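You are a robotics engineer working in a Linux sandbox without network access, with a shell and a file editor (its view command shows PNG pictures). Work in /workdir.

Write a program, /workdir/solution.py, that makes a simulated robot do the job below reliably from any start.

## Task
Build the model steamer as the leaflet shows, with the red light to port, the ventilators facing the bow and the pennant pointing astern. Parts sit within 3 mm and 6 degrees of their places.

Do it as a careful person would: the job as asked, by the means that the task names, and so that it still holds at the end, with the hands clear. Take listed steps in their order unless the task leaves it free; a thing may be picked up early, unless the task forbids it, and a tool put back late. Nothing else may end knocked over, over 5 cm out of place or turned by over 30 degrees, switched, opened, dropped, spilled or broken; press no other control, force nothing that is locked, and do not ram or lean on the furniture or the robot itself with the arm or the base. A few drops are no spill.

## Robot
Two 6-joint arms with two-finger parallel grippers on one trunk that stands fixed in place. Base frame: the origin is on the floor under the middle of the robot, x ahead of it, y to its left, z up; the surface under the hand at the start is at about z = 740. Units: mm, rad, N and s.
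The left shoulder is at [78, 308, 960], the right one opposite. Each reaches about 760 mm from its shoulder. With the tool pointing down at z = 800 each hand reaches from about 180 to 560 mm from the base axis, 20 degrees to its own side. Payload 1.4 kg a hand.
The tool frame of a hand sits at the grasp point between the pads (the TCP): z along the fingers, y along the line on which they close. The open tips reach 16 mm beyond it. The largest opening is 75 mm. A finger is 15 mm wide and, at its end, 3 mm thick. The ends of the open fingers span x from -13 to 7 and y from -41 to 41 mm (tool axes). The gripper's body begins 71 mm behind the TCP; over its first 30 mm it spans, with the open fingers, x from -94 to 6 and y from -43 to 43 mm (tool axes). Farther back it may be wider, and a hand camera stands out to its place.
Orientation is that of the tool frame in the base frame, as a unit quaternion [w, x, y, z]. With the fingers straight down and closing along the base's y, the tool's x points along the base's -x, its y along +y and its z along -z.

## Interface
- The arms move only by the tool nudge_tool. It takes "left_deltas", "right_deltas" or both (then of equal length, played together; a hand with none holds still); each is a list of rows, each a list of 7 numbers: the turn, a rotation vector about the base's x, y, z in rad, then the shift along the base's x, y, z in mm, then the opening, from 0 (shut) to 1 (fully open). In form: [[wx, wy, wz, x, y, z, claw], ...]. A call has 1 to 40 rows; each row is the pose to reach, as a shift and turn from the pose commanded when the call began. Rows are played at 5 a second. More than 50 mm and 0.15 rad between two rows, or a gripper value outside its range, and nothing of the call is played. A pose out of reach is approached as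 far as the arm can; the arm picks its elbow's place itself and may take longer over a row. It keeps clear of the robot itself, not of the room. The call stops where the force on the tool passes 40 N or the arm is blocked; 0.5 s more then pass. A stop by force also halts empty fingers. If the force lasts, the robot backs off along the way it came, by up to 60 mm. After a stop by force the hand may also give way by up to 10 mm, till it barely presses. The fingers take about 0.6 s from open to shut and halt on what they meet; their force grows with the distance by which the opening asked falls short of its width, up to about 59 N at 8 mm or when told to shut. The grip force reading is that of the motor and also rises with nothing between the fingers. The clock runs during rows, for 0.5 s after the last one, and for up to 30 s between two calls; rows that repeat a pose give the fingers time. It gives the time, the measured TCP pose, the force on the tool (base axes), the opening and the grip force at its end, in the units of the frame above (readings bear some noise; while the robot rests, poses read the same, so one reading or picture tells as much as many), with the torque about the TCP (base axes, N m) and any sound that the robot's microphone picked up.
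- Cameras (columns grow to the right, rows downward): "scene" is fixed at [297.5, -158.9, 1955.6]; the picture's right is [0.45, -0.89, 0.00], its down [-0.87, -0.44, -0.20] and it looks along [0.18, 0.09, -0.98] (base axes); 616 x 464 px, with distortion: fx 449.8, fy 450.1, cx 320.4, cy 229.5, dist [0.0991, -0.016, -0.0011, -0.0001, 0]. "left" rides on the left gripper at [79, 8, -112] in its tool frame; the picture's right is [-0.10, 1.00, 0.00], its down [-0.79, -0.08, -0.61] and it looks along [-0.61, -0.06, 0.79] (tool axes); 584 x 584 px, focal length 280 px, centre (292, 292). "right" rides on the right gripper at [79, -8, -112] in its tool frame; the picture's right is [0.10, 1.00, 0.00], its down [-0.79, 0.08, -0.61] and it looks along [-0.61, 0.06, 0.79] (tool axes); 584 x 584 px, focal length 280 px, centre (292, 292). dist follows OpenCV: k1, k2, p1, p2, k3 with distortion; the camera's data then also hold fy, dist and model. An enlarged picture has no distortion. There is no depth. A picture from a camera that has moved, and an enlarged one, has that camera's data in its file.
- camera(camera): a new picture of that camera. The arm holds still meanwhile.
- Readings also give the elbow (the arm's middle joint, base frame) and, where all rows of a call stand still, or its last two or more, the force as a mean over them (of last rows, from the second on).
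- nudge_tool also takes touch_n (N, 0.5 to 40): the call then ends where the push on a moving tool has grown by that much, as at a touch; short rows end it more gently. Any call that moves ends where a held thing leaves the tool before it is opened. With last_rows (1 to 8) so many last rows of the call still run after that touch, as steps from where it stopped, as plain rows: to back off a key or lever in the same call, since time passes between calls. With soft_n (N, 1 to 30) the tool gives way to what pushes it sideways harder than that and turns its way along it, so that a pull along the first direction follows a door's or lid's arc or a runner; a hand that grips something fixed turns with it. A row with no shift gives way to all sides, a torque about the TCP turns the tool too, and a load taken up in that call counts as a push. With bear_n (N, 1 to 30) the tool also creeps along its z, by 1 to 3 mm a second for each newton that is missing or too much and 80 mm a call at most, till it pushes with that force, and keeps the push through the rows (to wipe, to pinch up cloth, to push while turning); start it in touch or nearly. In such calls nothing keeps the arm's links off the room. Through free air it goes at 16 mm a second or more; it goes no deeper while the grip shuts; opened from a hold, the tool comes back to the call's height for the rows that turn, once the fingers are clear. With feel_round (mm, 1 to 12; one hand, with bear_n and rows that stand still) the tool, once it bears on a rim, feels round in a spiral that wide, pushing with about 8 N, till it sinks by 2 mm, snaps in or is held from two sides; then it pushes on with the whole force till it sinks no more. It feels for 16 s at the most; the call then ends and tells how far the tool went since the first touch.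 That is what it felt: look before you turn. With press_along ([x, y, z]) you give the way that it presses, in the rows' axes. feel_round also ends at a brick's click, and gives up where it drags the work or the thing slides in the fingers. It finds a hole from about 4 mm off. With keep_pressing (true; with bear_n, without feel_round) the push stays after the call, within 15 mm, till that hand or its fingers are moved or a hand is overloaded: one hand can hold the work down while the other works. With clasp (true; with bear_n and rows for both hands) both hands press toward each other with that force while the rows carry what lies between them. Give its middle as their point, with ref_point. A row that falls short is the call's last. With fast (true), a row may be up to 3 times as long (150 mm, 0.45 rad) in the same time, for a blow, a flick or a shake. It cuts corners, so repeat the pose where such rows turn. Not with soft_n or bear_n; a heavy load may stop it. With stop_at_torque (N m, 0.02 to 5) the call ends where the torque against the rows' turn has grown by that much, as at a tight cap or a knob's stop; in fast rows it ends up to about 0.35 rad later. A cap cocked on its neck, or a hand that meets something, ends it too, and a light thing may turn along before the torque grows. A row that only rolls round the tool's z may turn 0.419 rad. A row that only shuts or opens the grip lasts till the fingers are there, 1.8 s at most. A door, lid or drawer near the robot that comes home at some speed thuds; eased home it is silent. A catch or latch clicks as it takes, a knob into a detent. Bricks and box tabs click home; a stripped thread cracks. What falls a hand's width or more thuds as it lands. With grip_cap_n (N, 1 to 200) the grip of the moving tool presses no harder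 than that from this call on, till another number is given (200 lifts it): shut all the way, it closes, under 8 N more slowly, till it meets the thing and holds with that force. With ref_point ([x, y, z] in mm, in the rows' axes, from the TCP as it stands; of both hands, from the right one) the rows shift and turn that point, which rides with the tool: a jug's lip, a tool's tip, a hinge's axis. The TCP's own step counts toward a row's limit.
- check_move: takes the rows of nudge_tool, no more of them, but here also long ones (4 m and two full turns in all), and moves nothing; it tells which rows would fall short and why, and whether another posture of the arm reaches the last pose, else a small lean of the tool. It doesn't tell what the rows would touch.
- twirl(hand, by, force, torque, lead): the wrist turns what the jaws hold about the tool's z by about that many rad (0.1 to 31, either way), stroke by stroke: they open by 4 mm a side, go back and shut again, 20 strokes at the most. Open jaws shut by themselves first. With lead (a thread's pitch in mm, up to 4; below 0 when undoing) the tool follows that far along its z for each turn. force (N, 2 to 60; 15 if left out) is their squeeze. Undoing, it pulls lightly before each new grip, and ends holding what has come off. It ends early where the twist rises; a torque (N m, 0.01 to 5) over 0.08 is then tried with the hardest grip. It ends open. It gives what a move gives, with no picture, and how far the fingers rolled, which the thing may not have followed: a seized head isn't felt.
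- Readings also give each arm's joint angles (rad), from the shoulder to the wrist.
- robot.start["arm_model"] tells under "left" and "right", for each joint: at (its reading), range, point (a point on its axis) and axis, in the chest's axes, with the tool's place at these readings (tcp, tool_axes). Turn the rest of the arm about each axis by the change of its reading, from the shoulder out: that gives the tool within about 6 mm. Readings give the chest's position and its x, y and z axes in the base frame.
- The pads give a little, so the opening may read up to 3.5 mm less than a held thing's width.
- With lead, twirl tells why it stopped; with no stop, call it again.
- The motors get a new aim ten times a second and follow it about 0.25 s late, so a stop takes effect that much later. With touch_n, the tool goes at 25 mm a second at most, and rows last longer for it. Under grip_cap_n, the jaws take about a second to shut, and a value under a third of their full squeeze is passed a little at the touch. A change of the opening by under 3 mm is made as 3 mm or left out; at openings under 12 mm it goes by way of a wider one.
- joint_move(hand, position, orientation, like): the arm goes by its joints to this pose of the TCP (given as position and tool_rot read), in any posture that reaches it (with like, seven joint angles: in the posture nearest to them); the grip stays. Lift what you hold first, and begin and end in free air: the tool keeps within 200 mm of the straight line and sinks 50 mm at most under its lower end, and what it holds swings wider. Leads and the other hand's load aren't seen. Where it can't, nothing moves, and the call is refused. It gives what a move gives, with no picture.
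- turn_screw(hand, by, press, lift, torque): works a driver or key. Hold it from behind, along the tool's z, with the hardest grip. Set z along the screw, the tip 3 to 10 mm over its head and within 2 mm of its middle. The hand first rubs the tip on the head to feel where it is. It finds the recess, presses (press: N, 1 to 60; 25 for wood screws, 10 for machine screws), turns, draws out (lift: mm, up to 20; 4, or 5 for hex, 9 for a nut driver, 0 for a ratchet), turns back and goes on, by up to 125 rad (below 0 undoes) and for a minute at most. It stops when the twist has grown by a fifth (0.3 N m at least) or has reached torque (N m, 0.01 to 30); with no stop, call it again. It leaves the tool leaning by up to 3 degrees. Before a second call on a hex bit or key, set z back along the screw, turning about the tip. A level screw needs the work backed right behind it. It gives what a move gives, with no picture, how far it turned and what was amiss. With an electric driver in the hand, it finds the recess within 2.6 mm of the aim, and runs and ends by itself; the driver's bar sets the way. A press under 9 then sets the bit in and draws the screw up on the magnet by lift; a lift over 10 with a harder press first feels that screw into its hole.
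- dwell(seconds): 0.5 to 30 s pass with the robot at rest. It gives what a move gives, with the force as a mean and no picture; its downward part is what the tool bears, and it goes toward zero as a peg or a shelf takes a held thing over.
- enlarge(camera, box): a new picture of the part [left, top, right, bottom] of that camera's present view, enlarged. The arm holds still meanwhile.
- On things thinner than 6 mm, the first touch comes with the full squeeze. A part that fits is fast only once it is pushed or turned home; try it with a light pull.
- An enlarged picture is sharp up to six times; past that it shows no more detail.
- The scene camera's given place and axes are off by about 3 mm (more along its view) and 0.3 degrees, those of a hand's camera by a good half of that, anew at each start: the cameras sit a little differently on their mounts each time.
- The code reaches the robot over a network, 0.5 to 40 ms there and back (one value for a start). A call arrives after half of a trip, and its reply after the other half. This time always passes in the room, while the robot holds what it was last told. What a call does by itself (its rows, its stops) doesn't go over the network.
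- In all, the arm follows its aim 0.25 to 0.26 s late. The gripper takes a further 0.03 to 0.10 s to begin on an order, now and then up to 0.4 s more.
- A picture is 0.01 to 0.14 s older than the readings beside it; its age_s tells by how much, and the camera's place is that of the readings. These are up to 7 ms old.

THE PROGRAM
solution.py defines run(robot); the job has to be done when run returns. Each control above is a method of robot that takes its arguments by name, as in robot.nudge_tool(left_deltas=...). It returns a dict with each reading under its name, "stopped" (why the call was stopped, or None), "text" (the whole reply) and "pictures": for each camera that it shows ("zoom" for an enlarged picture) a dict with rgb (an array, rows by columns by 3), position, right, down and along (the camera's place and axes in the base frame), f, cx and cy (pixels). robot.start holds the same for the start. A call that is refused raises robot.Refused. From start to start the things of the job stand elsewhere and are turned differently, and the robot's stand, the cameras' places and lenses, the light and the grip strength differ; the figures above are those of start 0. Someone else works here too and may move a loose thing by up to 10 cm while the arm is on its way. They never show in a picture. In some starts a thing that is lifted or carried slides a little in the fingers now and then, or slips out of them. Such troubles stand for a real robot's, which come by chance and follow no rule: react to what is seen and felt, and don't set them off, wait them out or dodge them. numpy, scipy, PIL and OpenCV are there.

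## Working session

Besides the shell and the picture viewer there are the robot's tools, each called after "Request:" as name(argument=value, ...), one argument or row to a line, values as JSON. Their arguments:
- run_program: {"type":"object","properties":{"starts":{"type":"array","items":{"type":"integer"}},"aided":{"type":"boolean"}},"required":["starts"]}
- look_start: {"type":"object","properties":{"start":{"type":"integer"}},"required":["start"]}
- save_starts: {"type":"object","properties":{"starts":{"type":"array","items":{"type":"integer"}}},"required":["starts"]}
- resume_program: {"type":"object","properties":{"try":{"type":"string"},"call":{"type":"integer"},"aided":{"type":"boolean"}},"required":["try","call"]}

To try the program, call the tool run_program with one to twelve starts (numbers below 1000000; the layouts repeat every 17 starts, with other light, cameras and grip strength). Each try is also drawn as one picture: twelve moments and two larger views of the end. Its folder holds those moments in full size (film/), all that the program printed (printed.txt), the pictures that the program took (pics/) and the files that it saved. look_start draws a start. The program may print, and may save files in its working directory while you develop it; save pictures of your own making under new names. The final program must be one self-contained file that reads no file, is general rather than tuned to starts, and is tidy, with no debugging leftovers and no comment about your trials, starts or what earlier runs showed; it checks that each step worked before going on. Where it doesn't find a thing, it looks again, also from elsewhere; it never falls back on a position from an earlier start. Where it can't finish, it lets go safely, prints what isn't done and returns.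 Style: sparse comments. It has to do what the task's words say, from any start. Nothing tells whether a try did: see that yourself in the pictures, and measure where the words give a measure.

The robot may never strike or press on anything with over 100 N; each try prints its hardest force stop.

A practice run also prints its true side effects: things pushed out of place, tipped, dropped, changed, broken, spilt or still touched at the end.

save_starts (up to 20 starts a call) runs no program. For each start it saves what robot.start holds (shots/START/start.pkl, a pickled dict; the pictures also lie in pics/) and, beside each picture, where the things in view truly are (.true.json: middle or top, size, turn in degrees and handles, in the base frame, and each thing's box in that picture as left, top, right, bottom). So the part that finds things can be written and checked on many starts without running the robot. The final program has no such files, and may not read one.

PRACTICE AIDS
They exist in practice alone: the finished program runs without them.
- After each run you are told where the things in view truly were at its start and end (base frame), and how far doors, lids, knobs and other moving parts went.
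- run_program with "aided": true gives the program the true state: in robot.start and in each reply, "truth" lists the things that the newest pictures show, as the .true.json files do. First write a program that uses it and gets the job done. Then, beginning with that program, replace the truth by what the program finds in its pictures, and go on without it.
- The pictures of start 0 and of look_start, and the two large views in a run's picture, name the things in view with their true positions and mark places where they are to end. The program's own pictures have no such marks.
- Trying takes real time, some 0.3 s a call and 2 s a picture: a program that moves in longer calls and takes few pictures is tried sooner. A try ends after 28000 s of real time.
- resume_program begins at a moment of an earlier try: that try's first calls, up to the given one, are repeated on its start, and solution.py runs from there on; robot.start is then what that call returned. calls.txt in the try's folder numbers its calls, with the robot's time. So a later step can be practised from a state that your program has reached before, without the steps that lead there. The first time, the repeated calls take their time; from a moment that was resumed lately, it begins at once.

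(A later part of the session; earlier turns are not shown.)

```bash
cd /workdir && ls -la . src runs
```

```text
.:
total 492
drwxr-xr-x  8 agent agent   4096 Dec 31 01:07 .
drwxr-xr-x 22 root  root    4096 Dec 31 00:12 ..
-rw-r--r--  1 agent agent   3087 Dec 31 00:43 ba.py
-rw-r--r--  1 agent agent  16789 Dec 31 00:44 cal0.pkl
-rw-r--r--  1 agent agent  18878 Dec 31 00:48 cal1.pkl
-rw-r--r--  1 agent agent  53126 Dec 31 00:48 cal2.pkl
-rw-r--r--  1 agent agent   2072 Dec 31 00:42 dev.py
-rw-r--r--  1 agent agent   1972 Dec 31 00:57 dry.py
-rw-r--r--  1 agent agent   1251 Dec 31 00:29 e1.py
-rw-r--r--  1 agent agent   1589 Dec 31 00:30 e2.py
-rw-r--r--  1 agent agent   2620 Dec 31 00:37 e3.py
-rw-r--r--  1 agent agent   2228 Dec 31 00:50 e4.py
-rw-r--r--  1 agent agent   1242 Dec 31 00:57 e5.py
-rw-r--r--  1 agent agent   1229 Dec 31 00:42 lib0.py
-rw-r--r--  1 agent agent 233021 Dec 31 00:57 log.pkl
-rw-r--r--  1 agent agent    620 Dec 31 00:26 mont.py
-rw-r--r--  1 agent agent   5453 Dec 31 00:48 par.json
drwxr-xr-x  2 agent agent   4096 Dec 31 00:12 pics
-rw-r--r--  1 agent agent   6380 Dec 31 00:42 pmodels.py
drwxr-xr-x 17 agent agent   4096 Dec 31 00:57 runs
drwxr-xr-x 19 agent agent   4096 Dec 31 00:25 shots
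-rw-r--r--  1 agent agent   5327 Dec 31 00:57 solution.py
drwxr-xr-x  2 agent agent   4096 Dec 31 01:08 src
drwxr-xr-x  3 agent agent   4096 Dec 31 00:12 start0
-rw-r--r--  1 agent agent    477 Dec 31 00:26 t1.py
-rw-r--r--  1 agent agent   1607 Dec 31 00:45 t10.py
-rw-r--r--  1 agent agent    545 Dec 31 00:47 t11.py
-rw-r--r--  1 agent agent   1284 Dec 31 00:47 t12.py
-rw-r--r--  1 agent agent   1259 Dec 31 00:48 t13.py
-rw-r--r--  1 agent agent   2218 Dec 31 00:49 t14.py
-rw-r--r--  1 agent agent   1395 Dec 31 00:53 t15.py
-rw-r--r--  1 agent agent    802 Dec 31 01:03 t16.py
-rw-r--r--  1 agent agent   1851 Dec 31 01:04 t17.py
-rw-r--r--  1 agent agent    883 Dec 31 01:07 t18.py
-rw-r--r--  1 agent agent    546 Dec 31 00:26 t2.py
-rw-r--r--  1 agent agent    740 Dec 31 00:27 t3.py
-rw-r--r--  1 agent agent    435 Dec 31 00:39 t4.py
-rw-r--r--  1 agent agent   1720 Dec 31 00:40 t5.py
-rw-r--r--  1 agent agent    398 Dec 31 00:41 t6.py
-rw-r--r--  1 agent agent    283 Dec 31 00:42 t7.py
-rw-r--r--  1 agent agent   1150 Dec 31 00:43 t8.py
-rw-r--r--  1 agent agent   1684 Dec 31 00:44 t9.py
drwxr-xr-x  2 agent agent   4096 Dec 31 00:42 v

runs:
total 68
drwxr-xr-x 17 agent agent 4096 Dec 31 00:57 .
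drwxr-xr-x  8 agent agent 4096 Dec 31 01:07 ..
drwxr-xr-x  4 agent agent 4096 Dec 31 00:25 002_start0
drwxr-xr-x  4 agent agent 4096 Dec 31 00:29 003_start0
drwxr-xr-x  4 agent agent 4096 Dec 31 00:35 004_start0
drwxr-xr-x  4 agent agent 4096 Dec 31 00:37 005_start0
drwxr-xr-x  4 agent agent 4096 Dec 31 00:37 005_start3
drwxr-xr-x  4 agent agent 4096 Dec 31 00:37 005_start8
drwxr-xr-x  4 agent agent 4096 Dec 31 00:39 006_start0
drwxr-xr-x  4 agent agent 4096 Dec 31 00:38 006_start3
drwxr-xr-x  4 agent agent 4096 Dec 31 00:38 006_start8
drwxr-xr-x  4 agent agent 4096 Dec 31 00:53 007_start0
drwxr-xr-x  4 agent agent 4096 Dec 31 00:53 007_start4
drwxr-xr-x  4 agent agent 4096 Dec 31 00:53 007_start8
drwxr-xr-x  4 agent agent 4096 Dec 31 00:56 008_start0
drwxr-xr-x  4 agent agent 4096 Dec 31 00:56 008_start8
drwxr-xr-x  4 agent agent 4096 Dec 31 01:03 009_start0

src:
total 56
drwxr-xr-x 2 agent agent  4096 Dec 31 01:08 .
drwxr-xr-x 8 agent agent  4096 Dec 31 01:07 ..
-rw-r--r-- 1 agent agent  1747 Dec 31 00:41 a_math.py
-rw-r--r-- 1 agent agent  4730 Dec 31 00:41 b_shape.py
-rw-r--r-- 1 agent agent  4945 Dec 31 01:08 c_kit.py
-rw-r--r-- 1 agent agent  8801 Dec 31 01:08 d_see.py
-rw-r--r-- 1 agent agent 11717 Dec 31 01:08 e_arm.py
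-rw-r--r-- 1 agent agent  4085 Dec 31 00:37 k0.py
```

```bash
cd /workdir && cat src/a_math.py src/b_shape.py src/c_kit.py
```

```text
"""Builds the model steamer: finds the parts by fitting their shapes to pictures, then sets them by sight."""
import itertools
import math

import cv2
import numpy as np
from scipy.spatial import ConvexHull
from scipy.spatial.transform import Rotation

# ---------------------------------------------------------------- poses

DEG = math.pi / 180
UP = np.array([0.0, 0.0, 1.0])
norm = np.linalg.norm


def rx(a):
    c, s = math.cos(a), math.sin(a)
    return np.array([[1, 0, 0], [0, c, -s], [0, s, c]])


def ry(a):
    c, s = math.cos(a), math.sin(a)
    return np.array([[c, 0, s], [0, 1, 0], [-s, 0, c]])


def rz(a):
    c, s = math.cos(a), math.sin(a)
    return np.array([[c, -s, 0], [s, c, 0], [0, 0, 1]])


def rotmat(w):
    return cv2.Rodrigues(np.array(w, float))[0]


def rotvec(R):
    return Rotation.from_matrix(R).as_rotvec()


def pose(p=(0, 0, 0), R=None):
    T = np.eye(4)
    T[:3, 3] = p
    if R is not None:
        T[:3, :3] = R
    return T


def inv(T):
    return pose(-T[:3, :3].T @ T[:3, 3], T[:3, :3].T)


def apply(T, P):
    return np.asarray(P, float) @ T[:3, :3].T + T[:3, 3]


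def shifted(T, d):
    return pose(T[:3, 3] + d, T[:3, :3])


def twist(x, pivot):
    """The motion that turns by x[:3] about the pivot and shifts by x[3:]."""
    R = rotmat(x[:3])
    return pose(pivot - R @ pivot + x[3:], R)


def gap(A, B):
    """Turn and shift, in the outer axes, that take pose A to pose B."""
    return np.r_[rotvec(B[:3, :3] @ A[:3, :3].T), B[:3, 3] - A[:3, 3]]


def unit(v):
    return v / max(norm(v), 1e-9)


def wrap(a):
    return (a + math.pi) % (2 * math.pi) - math.pi


def yaw_of(T):
    return math.atan2(T[1, 0], T[0, 0])


def tilt_of(T):
    return math.acos(max(-1.0, min(1.0, T[2, 2])))


# ---------------------------------------------------------------- shapes made of convex solids


def box(x0, x1, y0, y1, z0, z1):
    return np.array(list(itertools.product((x0, x1), (y0, y1), (z0, z1))), float)


def block(lx, ly, z0, z1, x=0.0, y=0.0):
    return box(x - lx / 2, x + lx / 2, y - ly / 2, y + ly / 2, z0, z1)


def lathe(profile, x=0.0, y=0.0, n=32):
    a = np.arange(n) * 2 * math.pi / n
    return np.array([(x + r * math.cos(t), y + r * math.sin(t), z) for r, z in profile for t in a])


def rod(r, z0, z1, x=0.0, y=0.0, n=32):
    return lathe([(r, z0), (r, z1)], x, y, n)


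def mirrored(rows):
    return np.array([(x, s * y, z) for x, y, z in rows for s in (1, -1)], float)


class Shape:
    """Convex solids (points, colour), with samples along their edges and on their faces."""

    def __init__(self, solids, step=1.0):
        self.solids = [np.asarray(points, float) for points, _ in solids]
        self.points = np.vstack(self.solids)
        self.low, self.high = self.points.min(0), self.points.max(0)
        self.centre = (self.low + self.high) / 2
        self.radius = norm(self.points - self.centre, axis=1).max()
        hulls = [ConvexHull(points) for points in self.solids]
        self.planes = [np.unique(h.equations.round(5), axis=0) for h in hulls]
        self.boxes = np.array([(points.min(0), points.max(0)) for points in self.solids])
        rng = np.random.default_rng(0)
        edges, faces, first = [], [], 0
        for k, (hull, (points, colour)) in enumerate(zip(hulls, solids)):
            normals = hull.equations[:, :3]
            for i, corners in enumerate(hull.simplices):
                for c, j in enumerate(hull.neighbors[i]):
                    if j > i and normals[i] @ normals[j] < 0.99999:
                        a, b = np.delete(corners, c)
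                        length = norm(points[a] - points[b])
                        n = max(1, round(length / step))
                        edges += [(first + a, first + b, (m + 0.5) / n, length / n, *normals[i], *normals[j])
                                  for m in range(n) if length > 0.3]
                tri = points[corners]
                area = norm(np.cross(tri[1] - tri[0], tri[2] - tri[0])) / 2
                n = int(area / (2 * step) ** 2 + rng.random())
                faces += [(*p, *normals[i], k) for p in rng.dirichlet((1, 1, 1), n) @ tri]
            first += len(points)
        edges, faces = rng.permutation(np.array(edges)), rng.permutation(np.array(faces))
        self.ends, self.share, self.length = edges[:, :2].astype(int), edges[:, 2:3], edges[:, 3]
        self.n1, self.n2 = edges[:, 4:7], edges[:, 7:10]
        a, b = self.points[self.ends[:, 0]], self.points[self.ends[:, 1]]
        self.edge, self.along = a + (b - a) * self.share, (b - a) / norm(b - a, axis=1)[:, None]
        self.crease = (self.n1 * self.n2).sum(1) < math.cos(33 * DEG)
        faces = faces[self.distance(faces[:, :3] + 0.06 * faces[:, 3:6]) > 0.03]
        self.skin, self.skin_normal = faces[:, :3], faces[:, 3:6]
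        self.skin_colour = np.array([solids[int(k)][1] for k in faces[:, 6]])

    def distance(self, P, reach=10.0):
        """About how far points lie outside the shape, up to reach."""
        out = np.full(len(P), float(reach))
        for planes, (low, high) in zip(self.planes, self.boxes):
            near = np.flatnonzero(((P > low - reach) & (P < high + reach)).all(1))
            if len(near):
                Q = P[near]
                boxed = norm(np.maximum(np.maximum(low - Q, Q - high), 0), axis=1)
                d = (Q @ planes[:, :3].T + planes[:, 3]).max(1)
                out[near] = np.minimum(out[near], np.where(d > 0, np.maximum(d, boxed), d))
        return out

    def hides(self, eye, P, margin=0.0):
        """Which points the shape hides from the eye."""
        hidden = np.zeros(len(P), bool)
        rays = P - eye
        reach = norm(rays, axis=1)
        rays = rays / reach[:, None]
        middles = self.boxes.mean(1) - eye
        radii = norm(self.boxes[:, 1] - self.boxes[:, 0], axis=1) / 2 + margin
        ahead = rays @ middles.T
        close = ((middles ** 2).sum(1) - ahead ** 2 < radii ** 2) & (ahead - radii < reach[:, None])
        for k in np.flatnonzero(close.any(0)):
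            i, planes = np.flatnonzero(close[:, k] & ~hidden), self.planes[k]
            slope = rays[i] @ planes[:, :3].T
            slope[np.abs(slope) < 1e-9] = 1e-9
            t = (margin - planes[:, :3] @ eye - planes[:, 3]) / slope
            enter = np.where(slope < 0, t, 0).max(1)
            leave = np.where(slope > 0, t, np.inf).min(1)
            hidden[i] = enter < np.minimum(leave - 0.05, reach[i] - 0.4)
        return hidden


# ---------------------------------------------------------------- the kit
# Ship axes: x to the bow, y to port, z up from the mat. A part's origin is the middle of its foot.

MAT_TOP, MAT_THICK, MAIN_DECK = 750.0, 10.0, 84.6
MAT = (-378.9, 378.9, -264.0, 63.6)
TABLE = (-598.0, 598.0, -298.0, 498.0)
SHEER = [(-220, 0.01), (-218, 10.7), (-212, 20.7), (-200, 31.5), (-185, 39.6), (-160, 47.2), (-130, 50.1), (60, 50.1),
         (100, 48.0), (130, 42.6), (160, 33.1), (185, 21.8), (205, 10.2), (220.2, 0.01)]
RACK_HOLES = {'foremast': (230, -240, 0), 'mainmast': (280, -240, 0), 'flagstaff': (330, -240, 0)}


def peg(x, y, z, r, h, bevel=1.2):
    return lathe([(r, z), (r, z + h - bevel), (r - bevel, z + h)], x, y, 20), 'wood'


def hole(r, z, x=0.0, y=0.0):
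    return rod(r, z - 0.1, z + 0.1, x, y, 24), 'dark'


def slipway():
    """What stands fast: the hull on its stand, the mat and the rack."""
    z = MAIN_DECK
    return [(mirrored([(x, y, h) for x, y in SHEER for h in (z, z - 6.4)]), 'wood'),
            hole(2.95, z, -208), hole(4.9, z, -148), hole(4.9, z, 145),
            (block(27, 38, z, z + 6.6, -118), 'brown'), (block(27, 38, z, z + 6.6, 108), 'brown'),
            peg(-35, 0, z, 2.6, 39.5), peg(25, 0, z, 2.6, 39.5), peg(178, 0, z, 2.8, 10.3),
            peg(-178, 12, z, 2.3, 8.3), peg(-178, -12, z, 2.3, 8.3),
            (block(317, 87.6, 0, 11.3), 'dark'), (box(*MAT, -1, 0), 'mat'), (box(210, 350, -255, -225, 0, 20), 'wood')]


def belly():
    rows = [(x * k, y * k * k, z) for x, y in SHEER for k, z in ((0.995, 76), (0.98, 52))]
    return [(mirrored(rows + [(-170, 10, 22), (185, 2, 22), (-120, 30, 24), (100, 30, 24)]), 'dark')]


def easel():
    return [(np.array([(x, y, z) for x in (105, 560) for y, z in ((100, -10), (285, 270), (330, -10))], float), 'white')]


def saloon():
    windows = [(block(9.7, 0.4, 12.2, 20.8, 20 * k, y), 'dark') for k in range(-3, 4) for y in (28, -28)]
    return [(block(150, 56, 0, 28), 'white'), hole(3.05, 28, 30), hole(3.05, 28, -30), *windows]


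def boat_deck():
    pegs = ((-61, 38, 2.1, 7), (-33, 38, 2.1, 7), (22, 38, 3.1, 10), (72, 41, 2.6, 8), (63, 12, 2.6, 10))
    return [(block(170, 98, 0, 4.7), 'brown'), (box(-66, 36, -13, 13, 4.7, 19.7), 'white'), peg(14, 0, 19.7, 5, 16, 1.5),
            *[(block(11.7, 15.8, 19.6, 19.9, x), 'dark') for x in (-52, -34, -16)],
            *[peg(x, s * y, 4.7, r, h) for x, y, r, h in pegs for s in (1, -1)]]


def wheelhouse():
    return [(block(29.8, 43.8, 0, 28), 'teak'), (block(29.8, 43.8, 28, 30), 'white'), peg(0, 0, 30, 2.9, 8),
            *[(block(0.4, 10, 14.7, 24, x, y), 'dark') for x in (14.9, -14.9) for y in (-13, 0, 13)],
            *[(block(18.2, 0.4, 14.7, 24, 0, y), 'dark') for y in (21.9, -21.9)]]


def cabin():
    ports = [(rod(2.8, y - 0.2, y + 0.2, 0, 11.6, 20)[:, [0, 2, 1]], 'dark') for y in (21.9, -21.9)]
    return [(block(27.9, 43.8, 0, 20.1), 'white'), (block(27.9, 43.8, 20.1, 22), 'grey'), *ports]


def hatch():
    return [(block(34, 45.9, 0, 15.7), 'grey'), *[(block(2.1, 45, 15.6, 16, x), 'dark') for x in (8, -8)]]


def funnel():
    bands = (0, 35.7, 41, 50.7, 56, 67.9)
    return [(rod(12.9, a, b), c) for a, b, c in zip(bands, bands[1:], ('dark', 'white', 'red', 'white', 'dark'))]


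def binnacle():
    return [(lathe([(7.45, 0), (7.45, 12.8), (7.0, 15.6), (6.0, 17.9), (4.1, 19.8), (0.5, 20)]), 'brass')]


def capstan():
    return [(lathe([(9, 0), (9, 3.3), (6, 9)]), 'blue'), (rod(6.5, 3, 14), 'blue'), (rod(11, 14, 18.9), 'blue')]


def side_light(colour):
    return [(rod(6.45, 0, 3), 'brass'), (lathe([(6.45, 3), (6.45, 14.9), (3.05, 19)]), colour)]


def barrel():
    return [(rod(9, 0, 16), 'white'), (rod(3.6, -0.1, 16.1), 'dark')]


def ventilator():
    ahead = pose((0, 0, 35), ry(math.pi / 2))
    cowl = lathe([(3, -7.1), (7.4, -2.2), (8.95, 8)])
    return [(rod(6.3, 0, 31.2), 'yellow'), (apply(ahead, cowl), 'yellow'), (apply(ahead, rod(8.85, 7.9, 8.2)), 'red')]


def lifeboat():
    def ring(z, beam, length):
        lines = ((0, 10.1), (10, 9.45), (19, 7.8), (26, 5.4), (30.5, 3), (33, 0.3))
        return [(s * x * length / 33, y * beam, z) for x, y in lines for s in (1, -1)]
    ridge = [(s * x, 0.4, z) for x, z in ((10, 22.6), (30.5, 21)) for s in (1, -1)]
    return [(block(41.7, 12.8, 0, 9.9), 'teak'), (mirrored(ring(18.8, 1, 33) + ridge), 'orange'),
            (mirrored(ring(18.8, 1, 33) + ring(12.7, 0.92, 31.3) + ring(7.8, 0.57, 26.5)), 'white')]


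def foremast():
    return [(lathe([(3.4, 0), (4.9, 1.5), (5.1, 105)]), 'yellow'), (rod(7.05, 105, 108), 'yellow'),
            (lathe([(3.6, 108), (3.6, 151.5), (2.1, 153)]), 'yellow')]


def mainmast():
    return [(lathe([(3.3, 0), (4.8, 1.5), (4.8, 99.7)]), 'teak'), (lathe([(4.8, 99.7), (2.9, 145)]), 'dark')]


def flagstaff():
    return [(lathe([(2.1, 0), (3.1, 1), (3.1, 80)]), 'white'),
            (mirrored([(3.1, 0.7, 58.4), (3.1, 0.7, 78), (36, 0.7, 68)]), 'red')]
```

```bash
cd /workdir && cat src/d_see.py src/e_arm.py
```

```text
# ---------------------------------------------------------------- fitting shapes to pictures


def camera_pose(data):
    u, _, v = np.linalg.svd(np.array([data['right'], data['down'], data['along']], float).T)
    return pose(data['position'], u @ v)


class Picture:
    """One picture; T is where its camera is believed to be."""

    def __init__(self, data):
        self.T = self.read = camera_pose(data)
        self.f, self.c = float(data['f']), np.array([data['cx'], data['cy']], float) - 0.5
        rgb = np.ascontiguousarray(data['rgb'][..., :3])
        if np.any(data.get('dist', 0)):
            K = np.array([[self.f, 0, self.c[0]], [0, data.get('fy', self.f), self.c[1]], [0, 0, 1]])
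            plain = K.copy()
            plain[1, 1] = self.f
            rgb = cv2.undistort(rgb, K, np.array(data['dist'], float), None, plain)
        self.rgb = cv2.GaussianBlur(rgb.astype(np.float32), (0, 0), 0.7)
        self.size = np.array(rgb.shape[1::-1])
        self.maps = {}

    def project(self, P):
        Q = (np.asarray(P, float) - self.T[:3, 3]) @ self.T[:3, :3]
        depth = np.maximum(Q[..., 2:], 1e-3)
        return Q[..., :2] / depth * self.f + self.c, depth[..., 0]

    def inside(self, uv, border=3):
        return ((uv >= border) & (uv <= self.size - 1 - border)).all(-1)

    def rays(self, uv):
        uv = np.asarray(uv, float)
        return np.concatenate([(uv - self.c) / self.f, np.ones(uv.shape[:-1] + (1,))], -1) @ self.T[:3, :3].T

    def on_level(self, uv, z):
        d = self.rays(uv)
        return self.T[:3, 3] + d * (z - self.T[2, 3]) / np.minimum(d[..., 2:], -1e-6)

    def sample(self, uv, image=None):
        uv = np.asarray(uv, np.float32)
        flat = uv.reshape(len(uv), -1, 2)
        image = self.rgb if image is None else image
        out = cv2.remap(image, flat[..., 0], flat[..., 1], cv2.INTER_LINEAR, borderMode=cv2.BORDER_REPLICATE)
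        return out.reshape(uv.shape[:-1] + image.shape[2:])


def unhidden(eye, P, bodies):
    """Bodies are (shape, pose, margin)."""
    seen = np.ones(len(P), bool)
    for shape, T, margin in bodies:
        i = np.flatnonzero(seen)
        if len(i):
            back = inv(T)
            seen[i] = ~shape.hides(apply(back, eye), apply(back, P[i]), margin)
    return seen


def outline(pic, shape, T, blockers=(), spacing=3.0, most=500):
    """The shape's edge samples that show in a picture: index, point, pixel, normal in the picture, depth."""
    eye = pic.T[:3, 3]
    sight = apply(inv(T), eye) - shape.edge
    reach = norm(sight, axis=1)
    a, b = (sight * shape.n1).sum(1) / reach, (sight * shape.n2).sum(1) / reach
    i = np.flatnonzero(((a > 0) != (b > 0)) | (shape.crease & (np.minimum(a, b) > 0.1)))
    P = apply(T, shape.edge[i])
    uv, depth = pic.project(P)
    run = pic.project(P + 0.1 * shape.along[i] @ T[:3, :3].T)[0] - uv
    scale = norm(run, axis=1) + 1e-9
    keep = pic.inside(uv) & (depth > 30)
    wanted = scale * 10 * shape.length[i] / spacing
    wanted *= min(1.0, most / max(np.minimum(wanted, 1)[keep].sum(), 1))
    keep = np.flatnonzero(keep & (i / len(shape.edge) < wanted))
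    keep = keep[unhidden(eye, P[keep], [(shape, T, 0.0), *blockers])]
    normal = run[keep][:, ::-1] * (1, -1) / scale[keep, None]
    return i[keep], P[keep], uv[keep], normal, depth[keep]


def find_edges(pic, uv, normal, reach):
    """How far along each normal the likeliest edge lies, and how clear it is (0 to 1)."""
    r = int(math.ceil(reach)) + 2
    steps = np.arange(-r, r + 1.0)
    side = normal[:, ::-1] * (1, -1)
    grid = (uv[:, None, None] + steps[:, None, None] * normal[:, None, None]
            + np.array([-1.5, 0, 1.5])[:, None] * side[:, None, None])
    line = pic.sample(grid).mean(2)
    level = (line[:, 2:] + line[:, :-2]).mean(2) / 2
    slope = norm(line[:, 2:] - line[:, :-2], axis=2) / np.sqrt(level + 30)
    left, mid, right = slope[:, :-2], slope[:, 1:-1], slope[:, 2:]
    clear = np.clip((mid - 0.35) / 1.3, 0, 1) * ((mid >= left) & (mid > right))
    k = (clear * mid ** 0.3 * np.exp(-0.5 * (steps[2:-2] / (0.6 * reach)) ** 2)).argmax(1)
    n = np.arange(len(uv))
    left, mid, right = left[n, k], mid[n, k], right[n, k]
    return steps[2:-2][k] + 0.5 * (left - right) / np.minimum(left - 2 * mid + right, -1e-6), clear[n, k]


def edge_gradient(pic, uv, normal, depth):
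    """Pixels along the normal for each mm that a point moves."""
    g = np.c_[normal * pic.f, -(normal * (uv - pic.c)).sum(1)] / depth[:, None]
    return g @ pic.T[:3, :3].T


class Fit:
    def __init__(self, move, info, support, count):
        self.move, self.info, self.support, self.count = move, info, support, count


def align(pics, bodies, pivot, prior, blockers=(), reaches=(8, 5, 3, 2, 2), start=None, most=400):
    """The common motion about a pivot that lays the bodies' (shape, pose) edges on those of the pictures."""
    x = np.zeros(6) if start is None else np.array(start, float)
    info, support, count = np.zeros((6, 6)), 0.0, 0
    for reach in reaches:
        move = twist(x, pivot)
        moved = [(shape, move @ T, 0.0) for shape, T in bodies]
        rows = []
        for pic in pics:
            for k, (shape, T, _) in enumerate(moved):
                _, P, uv, normal, depth = outline(pic, shape, T, [*moved[:k], *moved[k + 1:], *blockers], most=most)
                if len(P):
                    off, clear = find_edges(pic, uv, normal, reach)
                    g = edge_gradient(pic, uv, normal, depth)
                    noise = np.hypot(0.15 + 0.12 * reach, 0.05 * pic.f / depth)
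                    rows.append(np.c_[np.cross(P - pivot - x[3:], g), g, off, clear, noise])
        if not rows:
            return Fit(move, info, 0.0, 0)
        rows = np.vstack(rows)
        J, off, clear, noise = rows[:, :6], rows[:, 6], rows[:, 7], rows[:, 8]
        step = np.zeros(6)
        for width in (4.0, 3.0, 2.0, 1.5, 1.5):
            w = 0.25 * clear / noise ** 2 / (1 + ((off - J @ step) / (width * noise)) ** 2) ** 2
            info = J.T @ (J * w[:, None])
            step = np.linalg.solve(info + prior, J.T @ (w * off) - prior @ x)
        x = np.r_[rotvec(rotmat(step[:3]) @ rotmat(x[:3])), x[3:] + step[3:]]
        support = float((clear * np.exp(-0.5 * ((off - J @ step) / (1.5 * noise)) ** 2)).mean())
        count = len(off)
    return Fit(twist(x, pivot), info, support, count)


def spread(turn, shift, R=np.eye(3)):
    """The weight of a belief with these deviations (degrees, mm) along the axes R."""
    W = np.zeros((6, 6))
    W[:3, :3] = R @ np.diag(1 / (np.broadcast_to(turn, 3) * DEG) ** 2) @ R.T
    W[3:, 3:] = R @ np.diag(1 / np.broadcast_to(shift, 3).astype(float) ** 2) @ R.T
    return W


def edge_maps(pic, slack):
    """For eight directions of the normal: how much of such an edge lies within slack pixels."""
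    if slack not in pic.maps:
        gx, gy = (cv2.Sobel(pic.rgb, cv2.CV_32F, *d, scale=0.25) for d in ((1, 0), (0, 1)))
        xx, yy, xy = (gx * gx).sum(2), (gy * gy).sum(2), (gx * gy).sum(2)
        clear = np.clip((np.sqrt((xx + yy) / (pic.rgb.mean(2) + 30)) - 0.5) / 1.8, 0, 1)
        angle = np.arctan2(2 * xy, xx - yy)
        disc = cv2.getStructuringElement(cv2.MORPH_ELLIPSE, (slack | 1, slack | 1))
        maps = []
        for k in range(8):
            m = clear * np.clip((np.cos(angle - k * math.pi / 4) - 0.55) / 0.35, 0, 1)
            m = cv2.GaussianBlur(cv2.dilate(m, disc), (0, 0), 0.4 * slack)
            maps.append(m - 0.6 * cv2.blur(m, (10 * slack + 1,) * 2))
        pic.maps[slack] = np.array(maps)
    return pic.maps[slack]


def direction_bins(normal):
    return np.round(np.arctan2(normal[:, 1], normal[:, 0]) / (math.pi / 8)).astype(int) % 8


def best_turns(pic, bodies, pivot, blockers, span, keep=4):
    """Turns of the bodies about a pivot, within span degrees, that match the picture best."""
    found = [outline(pic, s, T, [*[(*b, 0.0) for b in bodies if b[1] is not T], *blockers], 6.0, 200) for s, T in bodies]
    P, bins = np.vstack([f[1] for f in found]), direction_bins(np.vstack([f[3] for f in found]))
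    if len(P) < 20:
        return [np.zeros(3)]
    steps = np.linspace(-span, span, 15) * DEG
    turns = np.array(list(itertools.product(steps, repeat=3)))
    maps = edge_maps(pic, 5)
    scores = []
    for some in np.array_split(turns, 15):
        uv = pic.project((P - pivot) @ Rotation.from_rotvec(some).as_matrix().transpose(0, 2, 1) + pivot)[0]
        u, v = np.clip(uv + 0.5, 0, pic.size - 1).astype(int).transpose(2, 0, 1)
        scores.append((maps[bins, v, u] * pic.inside(uv)).sum(1))
    best = []
    for i in np.argsort(-np.concatenate(scores))[:300]:
        if len(best) < keep and all(norm(turns[i] - t) > 2.5 * DEG for t in best):
            best.append(turns[i])
    return best


# ---------------------------------------------------------------- the arms

LOWEST = np.array([-140, -80, 27, -86, -86, -116]) * DEG
HIGHEST = np.array([140, 112, 170, 86, 86, 116]) * DEG
FRICTION = np.array([0.28, 0.8, 0.72, 0.55, 0.55, 0.38]) * DEG
STIFFNESS = np.array([80, 80, 80, 10, 10, 10]) * 1000.0
WRIST_TO_TCP = np.array([44.0, 0.0, 166.35])
FOREARM, CRANK = math.hypot(60, 245), math.atan2(60, 245)
OPEN = 75.0


def chain(q):
    """The tool's pose, and a point and the axis of each joint, seen from the arm's foot."""
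    A = rz(q[0])
    shoulder = 20 * A[:, 0]
    elbow = shoulder + A @ ry(q[1]) @ (0, 0, 264)
    wrist = elbow + A @ ry(q[1] + q[2]) @ (-60, 0, 245)
    link = A @ ry(q[1] + q[2] + q[3])
    knuckle = wrist + 74 * link[:, 2]
    R = link @ rx(q[4]) @ rz(q[5])
    return (pose(knuckle + R @ WRIST_TO_TCP, R), np.array([np.zeros(3), shoulder, elbow, wrist, knuckle, knuckle]),
            np.array([UP, A[:, 1], A[:, 1], A[:, 1], link[:, 0], R[:, 2]]))


def unchain(T):
    """Joint angles for an array of tool poses; nan where the arm is too short."""
    R = T[..., :3, :3]
    w = T[..., :3, 3] - R @ WRIST_TO_TCP
    swing = np.arctan2(w[..., 1], w[..., 0])
    c, s = np.cos(swing)[..., None], np.sin(swing)[..., None]
    out, across = c * R[..., 0, :] + s * R[..., 1, :], c * R[..., 1, :] - s * R[..., 0, :]
    pitch = np.arctan2(out[..., 2], R[..., 2, 2]) % (2 * math.pi)
    x, z = np.hypot(w[..., 0], w[..., 1]) - 20 - 74 * np.sin(pitch), w[..., 2] - 74 * np.cos(pitch)
    with np.errstate(invalid='ignore'):
        bend = np.arccos((x * x + z * z - 264 ** 2 - FOREARM ** 2) / (2 * 264 * FOREARM))
    lift = np.arctan2(x, z) - np.arctan2(FOREARM * np.sin(bend), 264 + FOREARM * np.cos(bend))
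    return np.stack([swing, lift, bend + CRANK, pitch - lift - bend - CRANK,
                     -np.arcsin(np.clip(across[..., 2], -1, 1)), np.arctan2(across[..., 0], across[..., 1])], -1)


def leeway(q):
    """Degrees to the nearest joint limit."""
    return np.nan_to_num(np.minimum(q - LOWEST, HIGHEST - q).min(-1) / DEG, nan=-99.0)


def weight_torques(q):
    upper, fore, hand = np.sin(q[..., 1]), np.sin(q[..., 1] + q[..., 2] - CRANK), np.sin(q[..., 1:4].sum(-1))
    return np.stack([8.2 * upper + 4.7 * fore + 1.5 * hand, 4.7 * fore + 1.5 * hand, 1.5 * hand], -1)


def tool(p, yaw=0.0, tilt=0.0):
    return pose(p, rz(yaw) @ ry(math.pi - tilt))


class Arm:
    """One arm. It learns from its pictures how far the real hand is from where the motors say."""

    FOOT, JOINTS, SAG, MOUNT, PLAY, SLACK = (slice(a, b) for a, b in ((0, 6), (6, 12), (12, 15), (15, 21), (21, 27), (27, 30)))
    DOUBT = np.r_[[0.6 * DEG] * 3, 10, 10, 8, np.array([1, 1, 1.2, 3.5, 3, 3.5]) * DEG, np.array([0.03, 0.07, 0.25]) * DEG,
                  [0.2 * DEG] * 3, [1.7] * 3, np.array([0.2, 0.06, 0.06, 0.1, 0.13, 0.1]) * DEG, [0.35] * 3]

    def __init__(self, robot, hand):
        self.robot, self.hand, self.side = robot, hand, 1.0 if hand == 'left' else -1.0
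        self.foot = pose((60, 300 * self.side, 960))
        self.error, self.cov = np.zeros(30), np.diag(self.DOUBT ** 2)
        self.error[self.SAG] = np.array([0.05, 0.1, 0.65]) * DEG
        self.q = None
        self.read(robot.start)
        self.mount = inv(self.foot @ chain(self.q)[0]) @ camera_pose(robot.start['pictures'][hand])
        self.aim, self.claw, self.zeal = self.q.copy(), 1.0, np.ones(6)
        self.held, self.grip = None, None

    def read(self, reply):
        j, s = reply[self.hand + '_joint angles'], -self.side
        q = np.array([s * j[0], j[1], j[3], j[4], s * (j[5] - math.pi / 2), s * j[6]])
        w, *xyz = reply[self.hand + '_tool_rot']
        told = pose(reply[self.hand + '_position'], Rotation.from_quat([*xyz, w]).as_matrix())
        self.width = float(reply[self.hand + '_grip_width'])
        self.refine(q, told, 0.1)

    def refine(self, q, told, turn):
        """Takes the joint angles near q that agree best with a reported tool pose."""
        T, points, axes = chain(q)
        J = np.c_[axes, np.cross(axes, T[:3, 3] - points)].T
        W = spread(turn, 0.08)
        q = q + np.linalg.solve(J.T @ W @ J + np.eye(6) / (0.07 * DEG) ** 2, J.T @ W @ gap(self.foot @ T, told))
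        if self.q is not None:
            moved = np.abs(q - self.q)
            keep = np.ones(30)
            keep[self.PLAY] = np.exp(-moved / (1.0 * DEG) - moved.max() / (30 * DEG))
            keep[self.SLACK] = math.exp(-moved.max() / (10 * DEG))
            self.error *= keep
            self.cov = self.cov * np.outer(keep, keep) + np.diag(self.DOUBT ** 2 * (1 - keep ** 2))
        self.q = q

    def bent(self, q):
        out = self.error[self.JOINTS] + self.error[self.PLAY] + 0 * q
        out[..., 1:4] += weight_torques(q) * self.error[self.SAG]
        return out

    def base(self):
        e = self.error
        return pose(self.foot[:3, 3] + e[3:6] + e[self.SLACK], rotmat(e[:3]))

    def pose(self, q=None):
        q = self.q if q is None else q
        return self.base() @ chain(q + self.bent(q))[0]

    def eye(self):
        e = self.error[self.MOUNT]
        return twist(e, self.mount[:3, 3]) @ self.mount

    def solve(self, T):
        q = unchain(inv(self.base()) @ T)
        return q - self.bent(q - self.error[self.JOINTS])

    def jacobian(self, point, q=None):
        q = self.q if q is None else q
        base = self.base()
        _, points, axes = chain(q + self.bent(q))
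        axes = axes @ base[:3, :3].T
        return np.c_[axes, np.cross(axes, point - apply(base, points))].T

    def sensitivity(self, point, with_arm=True):
        """How each unknown error turns the camera about a point and shifts it there."""
        T, J = self.pose(), self.jacobian(point)
        R, lens = T[:3, :3], apply(T, self.mount[:3, 3])
        H = np.zeros((6, 30))
        H[:3, 15:18], H[3:, 15:18], H[3:, 18:21] = R, np.cross(R.T, point - lens).T, R
        if with_arm:
            H[:3, :3], H[3:, :3] = np.eye(3), np.cross(np.eye(3), point - self.foot[:3, 3]).T
            H[3:, 3:6] = H[3:, self.SLACK] = np.eye(3)
            H[:, self.JOINTS] = H[:, self.PLAY] = J
            H[:, self.SAG] = J[:, 1:4] * weight_torques(self.q)
        return H

    def learn(self, H, x, info):
        """Takes in that the camera was found moved by x, from evidence of that weight."""
        S = H @ self.cov @ H.T
        gain = self.cov @ H.T
        self.error += gain @ np.linalg.solve(S, x)
        self.cov -= gain @ np.linalg.solve(info @ S + np.eye(6), info) @ gain.T
        self.cov = (self.cov + self.cov.T) / 2

    def play(self, path, opening=None, **options):
        """Commands a row of joint angles after another; tells whether all of them were played."""
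        if opening is not None:
            self.claw = min(1.0, max(0.0, opening / OPEN))
        for first in range(0, len(path), 40):
            some, origin = path[first:first + 40], chain(self.aim)[0]
            rows = [[*gap(origin, chain(q)[0]).tolist(), self.claw] for q in some]
            reply = self.robot.nudge_tool(**{self.hand + '_deltas': rows}, **options)
            self.read(reply)
            self.aim = np.array(some[-1])
            if reply['stopped']:
                self.aim, self.in_step = self.q.copy(), False
                return False
        return True

    def jump(self, q):
        """Goes to joint angles by an absolute order, which also tells what the arm is aiming at."""
        T = self.foot @ chain(q)[0]
        x, y, z, w = Rotation.from_matrix(T[:3, :3]).as_quat().tolist()
        self.read(self.robot.joint_move(hand=self.hand, position=T[:3, 3].tolist(), orientation=[w, x, y, z]))
        self.aim, self.in_step = np.array(q), True

    def rows(self, via, step):
        """Splits a path in joint space into rows of about step mm."""
        path, last = [], via[0]
        for q in via[1:]:
            move = gap(chain(last)[0], chain(q)[0])
            n = int(max(norm(move[3:]) / step, norm(move[:3]) / (0.003 * step), np.abs(q - last).max() / (0.003 * step))) + 1
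            path += [last + (q - last) * (i + 1) / n for i in range(n)]
            last = q
        return path

    def follow(self, via, step=35.0, opening=None):
        """Moves through joint angles, leaning into each joint's friction on the way."""
        path = np.array([self.q, *self.rows([self.q, *via], step)])
        lean = FRICTION * np.clip(np.diff(path, axis=0) / (0.04 * DEG), -1, 1)
        ahead = list(path[1:] + lean)
        rows = self.rows([self.aim, self.q + lean[0], *ahead, ahead[-1], path[-1]], 47.0)
        return self.play(rows, opening)

    def glide(self, T, step=8.0):
        """Moves the tool along a straight line."""
        start = self.pose()
        move = gap(start, T)
        n = int(norm(move[3:]) / 10) + 1
        via = self.solve(np.array([twist(move * (i + 1) / n, start[:3, 3]) @ start for i in range(n)]))
        if np.isnan(via).any():
            return False
        return self.follow(list(np.clip(via, LOWEST, HIGHEST)), step)

    def tap(self, wanted):
        """Moves sticking joints a little by a short pulse, and learns how hard each needs to be tapped."""
        before = self.q.copy()
        pulse = np.sign(wanted) * (1.25 * FRICTION + np.abs(wanted) * (4.0, 2.0, 2.6, 2.3, 2.5, 2.5)) * self.zeal
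        rest = before + wanted
        done = self.play(self.rows([self.aim, before, before + np.clip(pulse, -3 * DEG, 3 * DEG), rest, rest], 47.0))
        for j in np.flatnonzero(wanted):
            share = (self.q[j] - before[j]) / wanted[j]
            self.zeal[j] = np.clip(self.zeal[j] * (1 + 0.18 * np.clip(1 - share, -1, 1)), 0.7, 2.0)
        return done

    def trim(self, offset, T, weight, tries=8):
        """Brings the frame at offset from the tool to the pose T, until the weighted error is below one."""
        for _ in range(tries):
            now = self.pose() @ offset
            miss, J = weight @ gap(now, T), weight @ self.jacobian(now[:3, 3])
            if norm(miss) < 1:
                return True
            options = []
            for count in (1, 2, 3, 4, 6):
                for joints in map(list, itertools.combinations(range(6), count)):
                    A = J[:, joints]
                    dq = np.linalg.solve(A.T @ A + np.diag(0.02 * (A * A).sum(0) + 10), A.T @ miss)
                    scatter = norm(A, axis=0) * np.hypot(0.13 * FRICTION[joints] + 0.04 * DEG, 0.25 * dq)
                    blocked = (self.q[joints] + dq < LOWEST[joints]) | (self.q[joints] + dq > HIGHEST[joints])
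                    options.append((norm(miss - A @ dq) ** 2 + norm(scatter) ** 2 + 1e3 * blocked.any(), joints, dq))
            _, joints, dq = min(options, key=lambda option: option[0])
            wanted = np.zeros(6)
            wanted[joints] = dq
            if not (self.follow([self.q + wanted], 8.0) if np.abs(dq).max() > 0.8 * DEG else self.tap(wanted)):
                return False
        return norm(weight @ gap(self.pose() @ offset, T)) < 1

    def picture(self, data):
        pic = Picture(data)
        self.refine(self.q, camera_pose(data) @ inv(self.mount), 0.02)
        pic.T = self.pose() @ self.eye()
        return pic

    def shoot(self):
        return self.picture(self.robot.camera(camera=self.hand)['pictures'][self.hand])

    def enlarge(self, centre, half):
        size = self.robot.start['pictures'][self.hand]['rgb'].shape[0]
        half = min(max(half, size / 12), size / 2)
        centre = np.clip(centre, half, size - half)
        box = [int(round(v)) for v in (*(centre - half), *(centre + half))]
        return self.picture(self.robot.enlarge(camera=self.hand, box=box)['pictures']['zoom'])
```

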